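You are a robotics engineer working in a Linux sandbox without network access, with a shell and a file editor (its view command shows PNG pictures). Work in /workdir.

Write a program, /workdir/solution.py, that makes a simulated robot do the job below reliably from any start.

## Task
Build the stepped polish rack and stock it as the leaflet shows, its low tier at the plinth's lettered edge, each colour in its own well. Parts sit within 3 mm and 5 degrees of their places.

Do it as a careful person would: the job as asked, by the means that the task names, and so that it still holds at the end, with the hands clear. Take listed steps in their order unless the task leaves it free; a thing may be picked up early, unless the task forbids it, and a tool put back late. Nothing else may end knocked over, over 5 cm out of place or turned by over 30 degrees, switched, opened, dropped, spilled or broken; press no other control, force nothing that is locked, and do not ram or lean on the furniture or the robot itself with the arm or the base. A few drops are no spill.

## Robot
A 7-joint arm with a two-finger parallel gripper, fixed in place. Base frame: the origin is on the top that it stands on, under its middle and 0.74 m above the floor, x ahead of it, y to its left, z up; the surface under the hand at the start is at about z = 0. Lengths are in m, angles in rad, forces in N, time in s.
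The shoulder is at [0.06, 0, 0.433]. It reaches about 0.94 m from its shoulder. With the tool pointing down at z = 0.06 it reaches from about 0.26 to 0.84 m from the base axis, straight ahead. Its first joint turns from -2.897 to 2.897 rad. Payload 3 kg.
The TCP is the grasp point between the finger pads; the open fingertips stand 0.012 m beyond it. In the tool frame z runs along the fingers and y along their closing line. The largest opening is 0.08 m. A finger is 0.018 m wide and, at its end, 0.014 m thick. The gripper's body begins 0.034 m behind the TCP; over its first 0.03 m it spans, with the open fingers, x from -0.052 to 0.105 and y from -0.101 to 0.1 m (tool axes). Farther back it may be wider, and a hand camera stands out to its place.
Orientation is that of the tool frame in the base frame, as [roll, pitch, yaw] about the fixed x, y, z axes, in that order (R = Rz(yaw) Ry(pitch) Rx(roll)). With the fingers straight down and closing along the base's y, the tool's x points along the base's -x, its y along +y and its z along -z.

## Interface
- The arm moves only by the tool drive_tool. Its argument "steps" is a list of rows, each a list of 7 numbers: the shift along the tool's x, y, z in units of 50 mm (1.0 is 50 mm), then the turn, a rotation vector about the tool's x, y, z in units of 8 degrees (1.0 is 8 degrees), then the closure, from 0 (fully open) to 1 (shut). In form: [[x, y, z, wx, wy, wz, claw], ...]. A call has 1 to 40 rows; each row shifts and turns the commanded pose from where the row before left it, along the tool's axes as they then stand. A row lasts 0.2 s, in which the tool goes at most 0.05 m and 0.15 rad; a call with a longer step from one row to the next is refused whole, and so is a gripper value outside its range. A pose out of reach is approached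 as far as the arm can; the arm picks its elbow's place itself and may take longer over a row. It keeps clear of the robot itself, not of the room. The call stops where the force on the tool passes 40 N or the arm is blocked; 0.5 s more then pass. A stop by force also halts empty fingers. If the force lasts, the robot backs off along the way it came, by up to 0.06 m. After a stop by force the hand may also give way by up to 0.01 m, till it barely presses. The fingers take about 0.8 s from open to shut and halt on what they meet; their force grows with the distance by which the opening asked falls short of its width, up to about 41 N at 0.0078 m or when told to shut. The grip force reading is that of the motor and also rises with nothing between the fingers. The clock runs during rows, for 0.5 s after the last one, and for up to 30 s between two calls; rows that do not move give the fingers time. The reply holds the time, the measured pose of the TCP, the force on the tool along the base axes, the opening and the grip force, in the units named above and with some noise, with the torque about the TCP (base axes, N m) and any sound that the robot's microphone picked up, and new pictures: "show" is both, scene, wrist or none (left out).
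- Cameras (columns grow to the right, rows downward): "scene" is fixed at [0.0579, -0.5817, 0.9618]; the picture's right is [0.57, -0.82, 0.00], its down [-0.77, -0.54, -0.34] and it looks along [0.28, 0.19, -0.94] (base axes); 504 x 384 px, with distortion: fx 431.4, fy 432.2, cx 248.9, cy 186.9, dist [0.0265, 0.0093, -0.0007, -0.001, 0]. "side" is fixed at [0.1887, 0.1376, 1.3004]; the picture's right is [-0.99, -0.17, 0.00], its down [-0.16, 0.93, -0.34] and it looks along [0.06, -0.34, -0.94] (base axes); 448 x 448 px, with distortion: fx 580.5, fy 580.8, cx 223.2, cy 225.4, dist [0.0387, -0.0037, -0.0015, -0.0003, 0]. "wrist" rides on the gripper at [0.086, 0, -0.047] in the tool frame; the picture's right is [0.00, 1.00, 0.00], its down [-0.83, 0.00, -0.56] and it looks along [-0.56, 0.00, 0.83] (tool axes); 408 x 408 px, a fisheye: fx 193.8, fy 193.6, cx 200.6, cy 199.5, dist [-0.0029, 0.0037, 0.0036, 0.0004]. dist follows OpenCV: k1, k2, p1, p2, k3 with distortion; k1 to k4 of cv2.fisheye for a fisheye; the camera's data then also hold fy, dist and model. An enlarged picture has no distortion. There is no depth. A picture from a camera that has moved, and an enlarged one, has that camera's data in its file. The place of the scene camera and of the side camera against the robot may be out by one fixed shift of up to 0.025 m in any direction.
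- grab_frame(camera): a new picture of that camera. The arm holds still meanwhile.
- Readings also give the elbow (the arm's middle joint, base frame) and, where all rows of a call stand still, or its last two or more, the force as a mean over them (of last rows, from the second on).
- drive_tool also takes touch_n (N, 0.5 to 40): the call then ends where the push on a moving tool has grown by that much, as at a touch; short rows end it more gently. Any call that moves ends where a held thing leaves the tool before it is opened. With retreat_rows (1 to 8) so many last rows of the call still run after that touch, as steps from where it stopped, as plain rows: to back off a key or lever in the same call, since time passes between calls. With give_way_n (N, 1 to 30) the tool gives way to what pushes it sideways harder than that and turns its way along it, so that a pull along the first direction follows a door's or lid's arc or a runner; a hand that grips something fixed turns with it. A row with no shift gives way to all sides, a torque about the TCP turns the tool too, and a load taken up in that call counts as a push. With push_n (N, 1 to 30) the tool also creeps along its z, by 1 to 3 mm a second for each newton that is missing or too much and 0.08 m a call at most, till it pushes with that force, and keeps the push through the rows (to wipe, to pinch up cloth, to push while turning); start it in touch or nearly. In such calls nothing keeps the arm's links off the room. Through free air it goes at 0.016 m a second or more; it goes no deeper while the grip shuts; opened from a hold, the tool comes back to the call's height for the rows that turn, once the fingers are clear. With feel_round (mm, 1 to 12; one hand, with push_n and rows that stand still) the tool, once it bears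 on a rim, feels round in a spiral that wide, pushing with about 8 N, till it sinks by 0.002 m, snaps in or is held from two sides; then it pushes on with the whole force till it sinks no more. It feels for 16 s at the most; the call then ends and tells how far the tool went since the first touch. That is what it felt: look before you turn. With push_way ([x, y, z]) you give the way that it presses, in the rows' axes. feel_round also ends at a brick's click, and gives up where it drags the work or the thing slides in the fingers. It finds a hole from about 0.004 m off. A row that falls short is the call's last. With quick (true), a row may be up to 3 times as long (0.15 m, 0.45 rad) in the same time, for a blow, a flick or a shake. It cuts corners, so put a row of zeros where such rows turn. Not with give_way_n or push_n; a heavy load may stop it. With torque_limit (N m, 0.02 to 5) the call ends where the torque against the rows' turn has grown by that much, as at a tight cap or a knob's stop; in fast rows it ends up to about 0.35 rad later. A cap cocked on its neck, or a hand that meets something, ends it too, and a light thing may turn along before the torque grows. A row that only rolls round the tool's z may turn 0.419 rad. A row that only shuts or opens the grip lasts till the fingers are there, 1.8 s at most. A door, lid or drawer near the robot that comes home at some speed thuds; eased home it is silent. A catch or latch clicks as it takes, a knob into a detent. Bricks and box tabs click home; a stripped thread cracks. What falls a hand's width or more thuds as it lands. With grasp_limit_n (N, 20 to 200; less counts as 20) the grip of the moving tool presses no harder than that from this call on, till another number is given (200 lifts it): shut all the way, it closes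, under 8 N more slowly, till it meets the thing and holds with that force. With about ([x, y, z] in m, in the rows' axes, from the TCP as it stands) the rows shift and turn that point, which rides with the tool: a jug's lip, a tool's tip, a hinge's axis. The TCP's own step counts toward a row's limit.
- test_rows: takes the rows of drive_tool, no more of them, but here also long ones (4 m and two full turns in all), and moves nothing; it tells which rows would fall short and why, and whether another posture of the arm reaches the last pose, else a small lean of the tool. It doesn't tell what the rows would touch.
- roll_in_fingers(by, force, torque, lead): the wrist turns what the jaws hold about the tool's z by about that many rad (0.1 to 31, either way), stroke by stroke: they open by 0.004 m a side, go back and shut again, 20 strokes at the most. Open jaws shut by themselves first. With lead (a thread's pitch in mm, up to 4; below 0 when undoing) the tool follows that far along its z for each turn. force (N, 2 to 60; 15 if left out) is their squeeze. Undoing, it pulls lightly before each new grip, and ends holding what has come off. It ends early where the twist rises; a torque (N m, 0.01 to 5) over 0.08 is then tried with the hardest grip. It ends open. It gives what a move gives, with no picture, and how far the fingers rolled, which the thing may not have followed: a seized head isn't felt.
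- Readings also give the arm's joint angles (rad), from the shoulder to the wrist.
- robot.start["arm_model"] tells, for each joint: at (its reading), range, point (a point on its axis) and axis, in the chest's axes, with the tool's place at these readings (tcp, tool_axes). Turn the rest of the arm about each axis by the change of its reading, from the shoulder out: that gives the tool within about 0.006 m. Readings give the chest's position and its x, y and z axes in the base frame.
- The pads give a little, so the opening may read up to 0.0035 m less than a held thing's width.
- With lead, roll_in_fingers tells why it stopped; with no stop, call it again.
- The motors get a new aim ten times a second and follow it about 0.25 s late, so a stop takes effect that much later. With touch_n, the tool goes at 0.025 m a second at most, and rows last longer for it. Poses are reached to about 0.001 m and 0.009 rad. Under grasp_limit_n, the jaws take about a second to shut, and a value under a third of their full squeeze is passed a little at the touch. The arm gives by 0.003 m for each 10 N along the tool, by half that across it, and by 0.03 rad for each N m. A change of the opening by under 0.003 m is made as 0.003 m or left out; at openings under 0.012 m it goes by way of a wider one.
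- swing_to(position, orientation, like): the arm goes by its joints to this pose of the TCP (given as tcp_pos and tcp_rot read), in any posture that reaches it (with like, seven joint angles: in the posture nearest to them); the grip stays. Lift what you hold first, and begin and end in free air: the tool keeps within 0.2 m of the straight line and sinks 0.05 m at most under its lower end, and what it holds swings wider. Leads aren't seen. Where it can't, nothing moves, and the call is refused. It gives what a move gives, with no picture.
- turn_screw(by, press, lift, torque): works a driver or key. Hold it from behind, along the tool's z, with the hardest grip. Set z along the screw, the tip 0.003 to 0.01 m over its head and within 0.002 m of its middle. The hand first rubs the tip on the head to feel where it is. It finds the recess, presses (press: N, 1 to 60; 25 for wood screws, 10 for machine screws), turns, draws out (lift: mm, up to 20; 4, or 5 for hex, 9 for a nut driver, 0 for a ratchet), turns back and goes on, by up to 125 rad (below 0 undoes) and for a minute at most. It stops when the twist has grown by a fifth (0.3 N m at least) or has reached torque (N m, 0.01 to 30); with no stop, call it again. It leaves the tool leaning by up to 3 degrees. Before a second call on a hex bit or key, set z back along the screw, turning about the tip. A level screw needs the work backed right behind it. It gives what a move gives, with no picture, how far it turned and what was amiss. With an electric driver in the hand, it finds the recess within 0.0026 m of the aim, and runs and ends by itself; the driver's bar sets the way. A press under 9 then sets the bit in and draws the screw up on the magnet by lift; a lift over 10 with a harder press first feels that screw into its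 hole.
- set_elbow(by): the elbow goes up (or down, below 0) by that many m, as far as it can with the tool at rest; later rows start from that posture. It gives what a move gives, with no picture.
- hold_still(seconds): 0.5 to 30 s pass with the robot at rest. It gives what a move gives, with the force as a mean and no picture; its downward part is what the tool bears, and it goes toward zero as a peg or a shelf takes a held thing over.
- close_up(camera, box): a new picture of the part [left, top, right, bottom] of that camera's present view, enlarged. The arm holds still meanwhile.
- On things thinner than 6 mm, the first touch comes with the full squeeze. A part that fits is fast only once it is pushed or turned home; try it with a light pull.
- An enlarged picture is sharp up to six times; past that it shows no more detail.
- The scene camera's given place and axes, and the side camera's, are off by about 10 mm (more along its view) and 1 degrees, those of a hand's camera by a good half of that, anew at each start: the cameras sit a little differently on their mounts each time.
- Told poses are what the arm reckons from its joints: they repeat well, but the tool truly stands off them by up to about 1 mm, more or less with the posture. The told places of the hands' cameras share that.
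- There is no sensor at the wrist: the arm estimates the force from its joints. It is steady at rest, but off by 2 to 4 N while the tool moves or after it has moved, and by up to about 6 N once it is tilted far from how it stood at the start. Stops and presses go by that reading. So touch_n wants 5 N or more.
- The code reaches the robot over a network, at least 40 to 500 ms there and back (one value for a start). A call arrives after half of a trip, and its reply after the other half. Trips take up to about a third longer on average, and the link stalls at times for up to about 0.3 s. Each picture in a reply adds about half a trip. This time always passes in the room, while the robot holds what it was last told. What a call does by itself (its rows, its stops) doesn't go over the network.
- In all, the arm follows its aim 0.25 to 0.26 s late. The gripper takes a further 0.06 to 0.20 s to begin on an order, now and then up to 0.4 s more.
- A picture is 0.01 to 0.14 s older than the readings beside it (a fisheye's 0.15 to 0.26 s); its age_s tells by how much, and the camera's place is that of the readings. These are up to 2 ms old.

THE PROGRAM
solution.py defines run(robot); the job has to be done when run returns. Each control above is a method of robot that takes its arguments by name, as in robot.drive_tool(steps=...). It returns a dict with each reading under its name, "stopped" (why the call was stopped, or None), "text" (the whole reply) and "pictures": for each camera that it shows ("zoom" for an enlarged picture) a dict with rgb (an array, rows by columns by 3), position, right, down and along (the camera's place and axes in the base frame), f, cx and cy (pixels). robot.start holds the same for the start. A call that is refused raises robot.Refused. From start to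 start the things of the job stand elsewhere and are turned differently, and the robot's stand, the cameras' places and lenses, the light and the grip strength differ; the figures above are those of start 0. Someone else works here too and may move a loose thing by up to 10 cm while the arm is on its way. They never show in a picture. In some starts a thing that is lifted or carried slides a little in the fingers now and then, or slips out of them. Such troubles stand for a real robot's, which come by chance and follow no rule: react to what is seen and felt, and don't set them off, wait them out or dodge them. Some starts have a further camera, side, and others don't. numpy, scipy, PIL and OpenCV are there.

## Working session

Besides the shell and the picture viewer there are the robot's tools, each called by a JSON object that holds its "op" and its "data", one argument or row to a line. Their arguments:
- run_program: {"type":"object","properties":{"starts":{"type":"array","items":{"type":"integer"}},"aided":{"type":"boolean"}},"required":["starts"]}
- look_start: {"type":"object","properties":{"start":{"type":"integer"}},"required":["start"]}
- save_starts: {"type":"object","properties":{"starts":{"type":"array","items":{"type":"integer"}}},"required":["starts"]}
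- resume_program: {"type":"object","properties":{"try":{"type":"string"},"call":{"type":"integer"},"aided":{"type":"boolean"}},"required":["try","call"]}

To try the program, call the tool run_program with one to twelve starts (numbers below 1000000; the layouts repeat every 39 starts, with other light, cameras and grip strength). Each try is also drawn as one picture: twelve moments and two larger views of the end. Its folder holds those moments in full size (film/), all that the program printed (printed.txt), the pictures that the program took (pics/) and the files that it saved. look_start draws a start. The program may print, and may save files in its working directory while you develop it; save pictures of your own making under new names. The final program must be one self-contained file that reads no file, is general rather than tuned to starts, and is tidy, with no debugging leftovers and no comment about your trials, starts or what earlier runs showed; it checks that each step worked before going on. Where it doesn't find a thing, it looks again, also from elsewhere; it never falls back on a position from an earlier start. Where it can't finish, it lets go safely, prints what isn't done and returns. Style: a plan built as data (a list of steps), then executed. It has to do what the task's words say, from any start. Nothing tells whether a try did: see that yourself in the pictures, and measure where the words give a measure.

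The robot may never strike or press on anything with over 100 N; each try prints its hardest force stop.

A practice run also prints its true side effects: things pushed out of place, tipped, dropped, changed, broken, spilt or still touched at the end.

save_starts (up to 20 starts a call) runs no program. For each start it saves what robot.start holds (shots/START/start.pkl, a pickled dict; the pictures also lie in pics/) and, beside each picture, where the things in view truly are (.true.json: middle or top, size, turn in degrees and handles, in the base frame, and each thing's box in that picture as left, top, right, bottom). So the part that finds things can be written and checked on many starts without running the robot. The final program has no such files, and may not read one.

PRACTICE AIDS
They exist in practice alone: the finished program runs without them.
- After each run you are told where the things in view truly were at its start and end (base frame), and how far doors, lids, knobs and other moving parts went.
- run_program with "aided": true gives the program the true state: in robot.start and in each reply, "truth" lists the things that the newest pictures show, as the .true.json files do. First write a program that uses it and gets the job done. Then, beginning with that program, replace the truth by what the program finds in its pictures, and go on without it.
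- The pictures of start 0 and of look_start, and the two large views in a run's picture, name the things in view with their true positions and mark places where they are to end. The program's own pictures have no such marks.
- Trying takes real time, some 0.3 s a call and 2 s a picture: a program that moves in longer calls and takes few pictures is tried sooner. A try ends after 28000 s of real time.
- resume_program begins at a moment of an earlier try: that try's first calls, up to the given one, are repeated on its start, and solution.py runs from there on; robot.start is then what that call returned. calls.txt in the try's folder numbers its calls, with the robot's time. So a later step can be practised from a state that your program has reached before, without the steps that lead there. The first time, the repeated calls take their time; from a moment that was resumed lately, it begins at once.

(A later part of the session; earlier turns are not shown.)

```bash
cd /workdir && cat src/j_scout.py src/k_job.py
```

```text
# ---------------------------------------------------------------- getting about and looking round

def lettering(plinth, sign, view):
    """How much more upright strokes show in the middle of one of the plinth's long faces than beside it."""
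    xs, zs = np.arange(-0.04, 0.04, 0.2 * MM), np.arange(0.005, 0.0145, 0.5 * MM)
    points = carry(plinth.pose, np.stack(np.meshgrid(xs, [sign * PLINTH_Y], zs), -1)[0])
    face = np.log(view.colours(view.pixels(points)).mean(2) + 8)
    strokes = (ndimage.gaussian_filter(face, (1.5, 2)) - ndimage.gaussian_filter(face, (10, 2))) ** 2
    seen = view.sees(points.reshape(-1, 3)).reshape(face.shape).all(1)
    middle, beside = seen & (np.abs(xs) < 0.012), seen & (np.abs(xs) > 0.022)
    return math.sqrt(strokes[middle].mean() / strokes[beside].mean()) if min(middle.sum(), beside.sum()) > 40 else None


class Scout:
    """Takes the hand and its camera about the work place, and keeps the bench's picture of it true."""

    def __init__(self, robot):
        self.arm, self.bench = Arm(robot), Bench()
        self.bench.ground.append(self.arm.pose[:3, 3])
        self.grasp = None

    def solids(self):
        loads = [(inverse(self.grasp.pose), self.bench.held.shape.solids)] if self.bench.held else []
        return hand(self.arm.opening, *loads)

    def look(self, points=(), field=0.07):
        """Pictures of the surroundings, in which a held part counts as a screen."""
        views = self.arm.look(points, field)
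        for view in views if self.bench.held else []:
            view.screens.append((view.tool @ inverse(self.grasp.pose), self.bench.held.shape.solids, -2 * MM))
        return views

    def travel(self, pose, joints):
        arm = self.arm
        here, stops, there = passage(self.bench.room(), self.solids(), arm.goal, arm.joints, pose, joints)
        arm.move(here)
        if not (all(arm.swing(stop) for stop in stops[:-1]) and arm.swing(stops[-1], there)):
            raise Trouble(f"the arm was held up ({arm.stopped})")
        arm.move(pose)

    def overlook(self, place):
        """Takes the camera high over a place and looks down."""
        azimuth, radius = math.atan2(*(place - SHOULDER)[1::-1]), np.linalg.norm((place - SHOULDER)[:2])
        spot = SHOULDER * (1, 1, 0) + np.clip(radius, 0.33, 0.6) * heading(azimuth) + 0.32 * EZ
        pose = aim(spot, azimuth + math.pi, 20 * DEG)
        joints = self.bench.room().posture([pose], self.arm.joints)[1]
        if joints is None:
            return []
        self.travel(pose, joints)
        return self.look()

    def peer(self, target, eyes, points=(), field=0.07, screens=()):
        """Looks at a target from the best of the eyes (cost, place) that the camera can get to."""
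        spot = viewpoint(self.bench.room(), self.solids(), target, eyes, screens, self.arm.joints)
        if spot is None:
            return []
        self.travel(*spot)
        return self.look(points, field)

    def circle_round(self, place, height, count, points=(), field=0.07):
        """Looks at a place from that many sides, from about that height or more."""
        views = []
        for azimuth in np.arange(count) * 2 * math.pi / count + math.atan2(*(place - SHOULDER)[1::-1]) + math.pi / 2:
            eyes = [(12 * up + abs(swerve) + 20 * (0.08 - out), place * (1, 1, 0) + out * heading(azimuth + swerve) + (height + up) * EZ)
                    for up in (0, 0.05, 0.11) for swerve in (0, 0.6, -0.6) for out in (0.08, 0.04)]
            views += self.peer(place, eyes, points, field)
        return views

    # ---- the first look round

    def survey(self):
        bench, views, visited = self.bench, [], []
        place = bench.ground[0]
        while place is not None:
            visited.append(place)
            views += self.overlook(place)
            bench.loose = [b for b in bench.loose if b.shape in (PLINTH, TIER)]
            bench.add_landmarks(views[-1])
            bench.calibrate(views, self.arm.mount, (12, 12, 8, 6, 4, 3, 2, 1.5, 1))
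            bench.discover(views, np.mean(visited, 0), 0.62)
            bench.ground += [b.place for b in bench.bodies if b.shape in (PLINTH, TIER)]
            place = self.next_outlook(visited)
        return views

    def next_outlook(self, visited):
        def remoteness(place):
            return min(np.linalg.norm((place - other)[:2]) for other in visited)

        places = [b.place for b in self.bench.bodies if b.shape is not LEAFLET]
        for group in ([PLINTH], [TIER, SIDE], [RAIL, BOTTLE]):
            known = [b.place for b in self.bench.bodies if b.shape in group]
            if known and remoteness(np.median(known, 0)) > 0.12 and len(visited) < 6:
                self.bench.ground.append(np.median(known, 0))
                return np.median(known, 0)
        if self.bench.missing():
            fan = [SHOULDER * (1, 1, 0) + radius * heading(azimuth * DEG) for radius in (0.33, 0.5) for azimuth in range(-105, 106, 15)]
            fan = [p for p in fan if remoteness(p) > 0.15 and min(np.linalg.norm((p - q)[:2]) for q in places + visited[:1]) < 0.2]
            return min(fan, key=remoteness, default=None) if len(visited) < 9 else None
        return None

    def find_front(self, views):
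        """Turns the plinth's axes so that its lettered face is the front."""
        bench = self.bench
        plinth = bench.all_of(PLINTH)[0]
        marks = {}
        for sign in (-1, 1):
            face = carry(plinth.pose, (0, sign * PLINTH_Y, PLINTH_TOP / 2))
            eyes = [(cost + abs(x) * 5, carry(plinth.pose, (x, sign * (PLINTH_Y + out), up))) for x in (0, -0.06, 0.06)
                    for cost, out, up in ((0, 0.09, 0.17), (0.3, 0.11, 0.22), (0.6, 0.06, 0.16), (1.2, 0.06, 0.21), (2, 0.04, 0.16))]
            near = self.peer(face, eyes, [face], 0.09, [b for b in bench.bodies if b is not plinth])
            if near:
                views += near
                bench.calibrate(views, self.arm.mount, (6, 4, 3, 2, 1.5, 1, 0.7))
                marks[sign] = lettering(plinth, sign, views[-1])
        say("lettering", marks)
        votes = sum(sign * math.log(mark / 1.8) for sign, mark in marks.items() if mark)
        if votes > 0:
            plinth.pose = plinth.pose @ turn(EZ * math.pi)
        bench.loose = [b for b in bench.loose if b.shape in (PLINTH, TIER)]
        bench.discover(views, plinth.place, 0.62)
        bench.loose.remove(plinth)
        bench.built["plinth"] = plinth
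        bench.ground += [point for b in bench.bodies if b.shape is not LEAFLET for point in carry(b.pose, b.shape.corners)]

    # ---- finding things again

    def search_rack(self):
        bench = self.bench
        views = self.circle_round(bench.built["plinth"].place, 0.38, 3)
        bench.find_rack(views)
        if bench.rack_lost:
            raise Trouble("the rack is not to be seen")
        bench.review(views)

    def search(self, step):
        """Looks for a step's part round its last place, however it may lie there, and then everywhere."""
        bench, sort = self.bench, step.sort
        place = bench.last_seen.get(sort, bench.built["plinth"].place) * (1, 1, 0.5)
        views = self.circle_round(place, 0.26, 3)
        if np.linalg.norm((place - bench.built["plinth"].place)[:2]) < 0.2:
            bench.find_rack(views)
            if self.note_seated(step, views):
                return
        bench.review(views)
        bench.discover(views, place, 0.3, sure=0.7)
        if sort in bench.missing():
            self.examine(bench.rummage(views, place, 0.13, sort), views)
        if sort in bench.missing():
            known = np.array([b.place for b in bench.bodies + bench.vacated if b.shape is not LEAFLET])
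            for spot in (known[known[:, 1].argmin()], bench.built["plinth"].place, known[known[:, 1].argmax()]):
                views += self.overlook(spot)
            bench.review(views)
            bench.discover(views, place, 0.62)
        if sort in bench.missing():
            self.examine(bench.rummage(views, place, 0.3, sort), views)
        if sort in bench.missing():
            raise Trouble("the part is not to be seen")

    def examine(self, guesses, views):
        """Takes a closer look at the likeliest guesses, and admits the first that stands it."""
        bench = self.bench
        for _ in range(2):
            say("   guesses", [(np.round(b.place * 1000), round(b.support, 2), round(b.evidence)) for b in guesses[:6]])
            if not guesses or guesses[0].support < 0.35:
                return
            place, shape = guesses[0].place, guesses[0].shape
            alike = [b for b in guesses if np.linalg.norm(b.place - place) < 0.04]
            guesses = [b for b in guesses if b not in alike]
            bench.fixtures.append(alike[0])
            try:
                near = self.circle_round(place, place[2] + 0.16, 2, [place], 2.2 * np.abs(shape.corners - shape.middle).max())
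            finally:
                bench.fixtures.remove(alike[0])
            for body in alike[:8]:
                fit([upright(body, 4, 8)], views + near, bench.bodies, (4, 2.5, 1.5, 1, 0.7))
                judge(body, near, bench.bodies + [body])
                body.views = tuple(near)
            best = max(alike[:8], key=lambda body: body.support * body.evidence / (body.evidence + 40))
            say("   examined", best.place * 1000, best.pose[2, :3], "%.2f %.0f" % (best.support, best.evidence))
            bench.admit(best, views + near, 0.45)
            if best in bench.loose:
                return

    def note_seated(self, step, views):
        """Counts a step as done if the views show its part in its seat."""
        part = None if self.bench.rack_lost else self.bench.seated(step, views)
        if part:
            self.bench.built[step.name] = part
        return part is not None


# ---------------------------------------------------------------- the job

TOUCH = 7
ATTEMPTS, ROUNDS = 6, 3
PECKS = [(0, 0), (0, 0), (0.7, 0), (-0.7, 0), (0, 0.7), (0, -0.7)]
SETTING_DOWN = [(0, [0 * EZ, 0.025 * EZ, 0.045 * EZ])]


class Job(Scout):
    """Carries out the steps of the plan."""

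    def __init__(self, robot):
        super().__init__(robot)
        self.taken = None

    # ---- handling one part

    def take(self, kind, transfer):
        arm, bench, part, grasp = self.arm, self.bench, transfer.part, transfer.grasp
        part.pose = transfer.take.pose
        arm.set_fingers(grasp.opening)
        self.travel(along(transfer.take.way, part.pose @ grasp.pose)[-1], transfer.take.joints)
        views = arm.look(carry(part.pose, kind.marks), 0.08)
        if not bench.confirm(part, views):
            raise Trouble("the part is not where it was")
        bench.review(views[:1], part)
        route = along(transfer.take.way, part.pose @ grasp.pose)
        if bench.room(part).hand_gap(hand(grasp.opening), route[0]) < -MM:
            raise Trouble("the part has shifted")
        arm.move(backed_off(route[0]))
        arm.drive(route[0], stride=0.005, touch_n=TOUCH)
        if gap(arm.pose, route[0])[0] > 0.003:
            bench.balks.append(route[0])
            raise Trouble("the fingers met something")
        arm.set_fingers(0)
        if not max(grasp.width - 0.006, 0.0007) < arm.opening < grasp.width + 0.003:
            bench.balks.append(route[0])
            arm.set_fingers(grasp.opening)
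            raise Trouble("the fingers did not close on the part")
        bench.pick_up(part)
        self.grasp, self.taken, arm.holding = replace(grasp), grasp.pose, arm.opening
        arm.move(route[1], stride=0.006)
        arm.move(route[2])

    def measure_grip(self, kind, points=()):
        """Finds how the part sits in the fingers, however it has slid; gives the views, which also cover the points.
        The pads centre the part, so what it seems to lie off their middle goes into the camera's calibration."""
        arm, bench, part = self.arm, self.bench, self.bench.held
        views = arm.look()
        tool = views[0].tool

        def slip_of(pose):
            return offset(np.eye(4), inverse(tool) @ pose @ self.taken)

        def fitted(pose, reaches):
            body = Body(part.shape, tool @ nudge(slip_of(pose) * (1, 0, 1, 0, 1, 0)) @ inverse(self.taken))
            fit([Freedom([body], tool, spread((2.5, 0.7, 2.5), (kind.play[0], 2.5, kind.play[1])))], views, bench.bodies, reaches)
            return body

        tried = [(-0.002 * slide - 0.005 * abs(twist),
                  fitted(backed_off(tool, -slide * MM) @ turn(EY * twist * DEG) @ inverse(self.grasp.pose), (4, 2.5, 1.5)))
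                 for slide in range(0, 25, 6) for twist in (0, -4, 4, -8, 8)]
        pose = max(tried, key=lambda pair: pair[0] + pair[1].support)[1].pose
        views += arm.zoom(views[0], [*carry(pose, kind.marks), *points])
        body = fitted(pose, (4, 2.5, 1.5, 1, 0.7))
        aside = slip_of(body.pose)[1] * (body.support > 0.7)
        arm.mount.pose = shift(x=-aside) @ arm.mount.pose
        part.pose, part.support = shift(*-aside * tool[:3, 1]) @ body.pose, body.support
        self.grasp.pose = inverse(part.pose) @ tool
        return views

    def lower(self, goal, clearance):
        """Brings the tool over a goal and down till the part touches, or the hand nearly does;
        tells how far short of the goal it stays."""
        arm, room, bare = self.arm, self.bench.room(), hand(self.arm.opening)
        over = shift(z=clearance) @ goal
        arm.move(shift(z=max(0, arm.goal[2, 3] - over[2, 3])) @ over, over, stride=0.008)
        ends = [shift(z=z) @ goal for z in np.arange(-0.006, clearance, 0.5 * MM)]
        arm.drive(next((end for end in ends if room.hand_gap(bare, end) > 0.7 * MM), over), stride=0.003, touch_n=TOUCH)
        return arm.pose[2, 3] - goal[2, 3]

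    def let_go(self):
        """Opens the fingers and draws them back; the part counts as lost till it is seen again."""
        self.arm.set_fingers(self.grasp.opening)
        self.give_up_part()
        self.arm.move(backed_off(self.arm.goal), stride=0.01)

    def give_up_part(self):
        bench = self.bench
        bench.held.pose = self.arm.pose @ inverse(self.grasp.pose)
        bench.lose(bench.held)
        bench.held = None

    def set_down(self, kind, leg):
        part = self.bench.held
        self.travel(along(leg.way, leg.pose @ self.grasp.pose)[-1], leg.joints)
        self.measure_grip(kind)
        self.lower(leg.pose @ self.grasp.pose, 0.02 if part.shape.holder else 0.012)
        self.let_go()
        self.bench.loose.append(Body(part.shape, leg.pose, part.colour, astray=leg.pose[2, 2] < 0.9))

    def insert(self, step, leg):
        arm, bench, kind, part = self.arm, self.bench, step.kind, self.bench.held
        twin = inverse(bench.seat(step)) @ leg.pose
        self.travel(along(leg.way, leg.pose @ self.grasp.pose)[-1], leg.joints)
        for peck in PECKS:
            mouths = [carry(bench.built[host].pose, point) + kind.depth * EZ for host, point, _ in step.mates]
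            bench.measure_rack(self.measure_grip(kind, mouths), step.hosts, [part])
            if bench.rack_lost:
                raise Trouble("the rack is not where it was")
            goal = bench.seat(step) @ shift(*np.array(peck) * MM) @ twin @ self.grasp.pose
            if self.lower(goal, kind.depth + 0.005) < kind.depth / 2:
                break
            arm.move(shift(z=0.006) @ arm.goal, stride=0.004)
        else:
            raise Trouble("the part does not go in")
        self.let_go()
        arm.move(shift(z=0.02) @ arm.goal)
        views = arm.look()
        bench.measure_rack(views, step.hosts, [part])
        if not self.note_seated(step, views):
            raise Trouble("the part does not sit right")

    # ---- working through the plan

    def resting_places(self, kind, part):
        """Poses in which a part can be set down, the better group first."""
        spots = [b.pose for b in self.bench.vacated if b.shape is kind.shape or (b.shape is TIER and kind is BOTTLES)]
        upright_ones = [spot @ end for spot in spots for end in (spins(2) if kind is TIERS else spins(1))]
        on_end = [TIER.lowered(spot @ spin @ turn(EY * angle * DEG), spot[2, 3])
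                  for spot in spots for spin in spins(4) for angle in (90, -90) if kind is TIERS and abs(part.pose[2, 0]) < 0.9]
        others = [b for b in self.bench.bodies if b is not part]
        return [[pose for pose in poses if not overlap(Body(kind.shape, pose), others)] for poses in (upright_ones, on_end)]

    def go_on_with_held(self, step):
        """Fits the part that is still in the hand, or else sets it down."""
        bench, kind = self.bench, step.kind
        seat, room = bench.seat(step), bench.room()
        choices = [([] if self.grasp.rough else [seat], ways_in(step, seat))]
        for poses, ways in choices + [(poses, SETTING_DOWN) for poses in self.resting_places(kind, bench.held)]:
            options = legs(kind, self.grasp, [pose @ twin for pose in poses for twin in kind.twins], ways, room, SLACK)
            leg = best_leg(options, self.grasp, room, self.arm.joints)
            if leg:
                return self.set_down(kind, leg) if ways is SETTING_DOWN else self.insert(step, leg)
        raise Trouble("there is no place for the part")

    def attempt(self, step):
        """Brings the step's part a stage further: into the rack, or to where it can be taken better."""
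        arm, bench, kind = self.arm, self.bench, step.kind
        if bench.rack_lost:
            self.search_rack()
        if bench.held:
            return self.go_on_with_held(step)
        if step.sort in bench.missing():
            return self.search(step)
        parts = [b for b in bench.loose if (b.shape, b.colour) == step.sort]
        parts = [b for b in parts if b.astray] or parts
        seat = bench.seat(step)
        direct = best_transfer(bench, kind, parts, [seat], ways_in(step, seat), arm.joints, rough=False)
        if direct:
            self.take(kind, direct)
            return self.insert(step, direct.put)
        for places in self.resting_places(kind, parts[0]):
            relay = best_transfer(bench, kind, parts, places, SETTING_DOWN, arm.joints, rough=True)
            if relay:
                self.take(kind, relay)
                return self.set_down(kind, relay.put)
        raise Trouble("there is no way to take the part")

    def recover(self):
        if self.bench.held and self.arm.holding is None:
            self.give_up_part()
        self.arm.drive(backed_off(self.arm.goal, 0.03), stride=0.01, touch_n=2 * TOUCH)

    def perform(self, step):
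        troubles = 0
        for _ in range(3 * ATTEMPTS):
            if step.name in self.bench.built or troubles == ATTEMPTS:
                break
            try:
                self.attempt(step)
            except Trouble as trouble:
                print(f"{step.name}: {trouble}")
                troubles += 1
                self.recover()


def run(robot):
    job = Job(robot)
    job.find_front(job.survey())
    for step in PLAN:
        if all(name in job.bench.built for name in step.needs):
            job.perform(step)
            if job.bench.held:
                break
    print("not done:", [step.name for step in PLAN if step.name not in job.bench.built])
```

{"op": "resume_program", "data": {
  "try": "011_start0",
  "call": 225
}}

```text
start 0: the program ran to its end; ended at 837 s after 339 calls; force stops 0; side effects: none; picture: runs/015_start0/film.png
truly, at the start (base frame, m): rack plinth middle [0.336, -0.321, 0.01], turned 80.0 degrees; stepped side middle [0.393, -0.045, 0.066], turned 178.0 degrees; stepped side middle [0.443, -0.047, 0.066], turned 178.0 degrees; rack tier middle [0.191, -0.036, 0.016], turned -92.0 degrees; guard rail middle [0.38, -0.58, 0.026], turned -90.0 degrees; gel polish middle [0.113, -0.644, 0.034], turned -50.0 degrees; gel polish middle [0.323, -0.646, 0.042], turned -90.0 degrees; gel polish middle [0.255, -0.515, 0.042], turned 93.0 degrees; rack tier middle [0.265, -0.039, 0.016], turned -92.0 degrees; guard rail middle [0.415, -0.58, 0.026], turned -90.0 degrees; gel polish middle [0.265, -0.646, 0.042], turned -90.0 degrees; gel polish middle [0.079, -0.515, 0.034], turned -29.0 degrees; gel polish middle [0.323, -0.58, 0.042], turned -90.0 degrees; rack tier middle [0.339, -0.043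, 0.016], turned -92.0 degrees; guard rail middle [0.45, -0.58, 0.026], turned -90.0 degrees; gel polish middle [0.238, -0.573, 0.042], turned 47.0 degrees
truly, at the end (base frame, m): rack plinth middle [0.336, -0.321, 0.01], turned 80.0 degrees; stepped side middle [0.321, -0.405, 0.065], turned 80.0 degrees; stepped side middle [0.351, -0.237, 0.065], turned 80.0 degrees; rack tier middle [0.287, -0.312, 0.118], turned 80.0 degrees; guard rail middle [0.351, -0.324, 0.098], turned -100.0 degrees; gel polish middle [0.372, -0.375, 0.079], turned 61.0 degrees; gel polish middle [0.381, -0.329, 0.079], turned -41.0 degrees; gel polish middle [0.388, -0.283, 0.079], turned 157.0 degrees; rack tier middle [0.335, -0.321, 0.084], turned 80.0 degrees; guard rail middle [0.303, -0.316, 0.133], turned -100.0 degrees; gel polish middle [0.322, -0.367, 0.114], turned -178.0 degrees; gel polish middle [0.332, -0.321, 0.114], turned 68.0 degrees; gel polish middle [0.339, -0.275, 0.114], turned -43.0 degrees; rack tier middle [0.385, -0.33, 0.049], turned 80.0 degrees; guard rail middle [0.45, -0.58, 0.026], turned -90.0 degrees; gel polish middle [0.275, -0.359, 0.149], turned 82.0 degrees
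rail of the low tier: there is no way to take the part
rail of the low tier: there is no way to take the part
rail of the low tier: there is no way to take the part
rail of the low tier: there is no way to take the part
rail of the low tier: there is no way to take the part
rail of the low tier: there is no way to take the part
green bottle: the part does not go in
```

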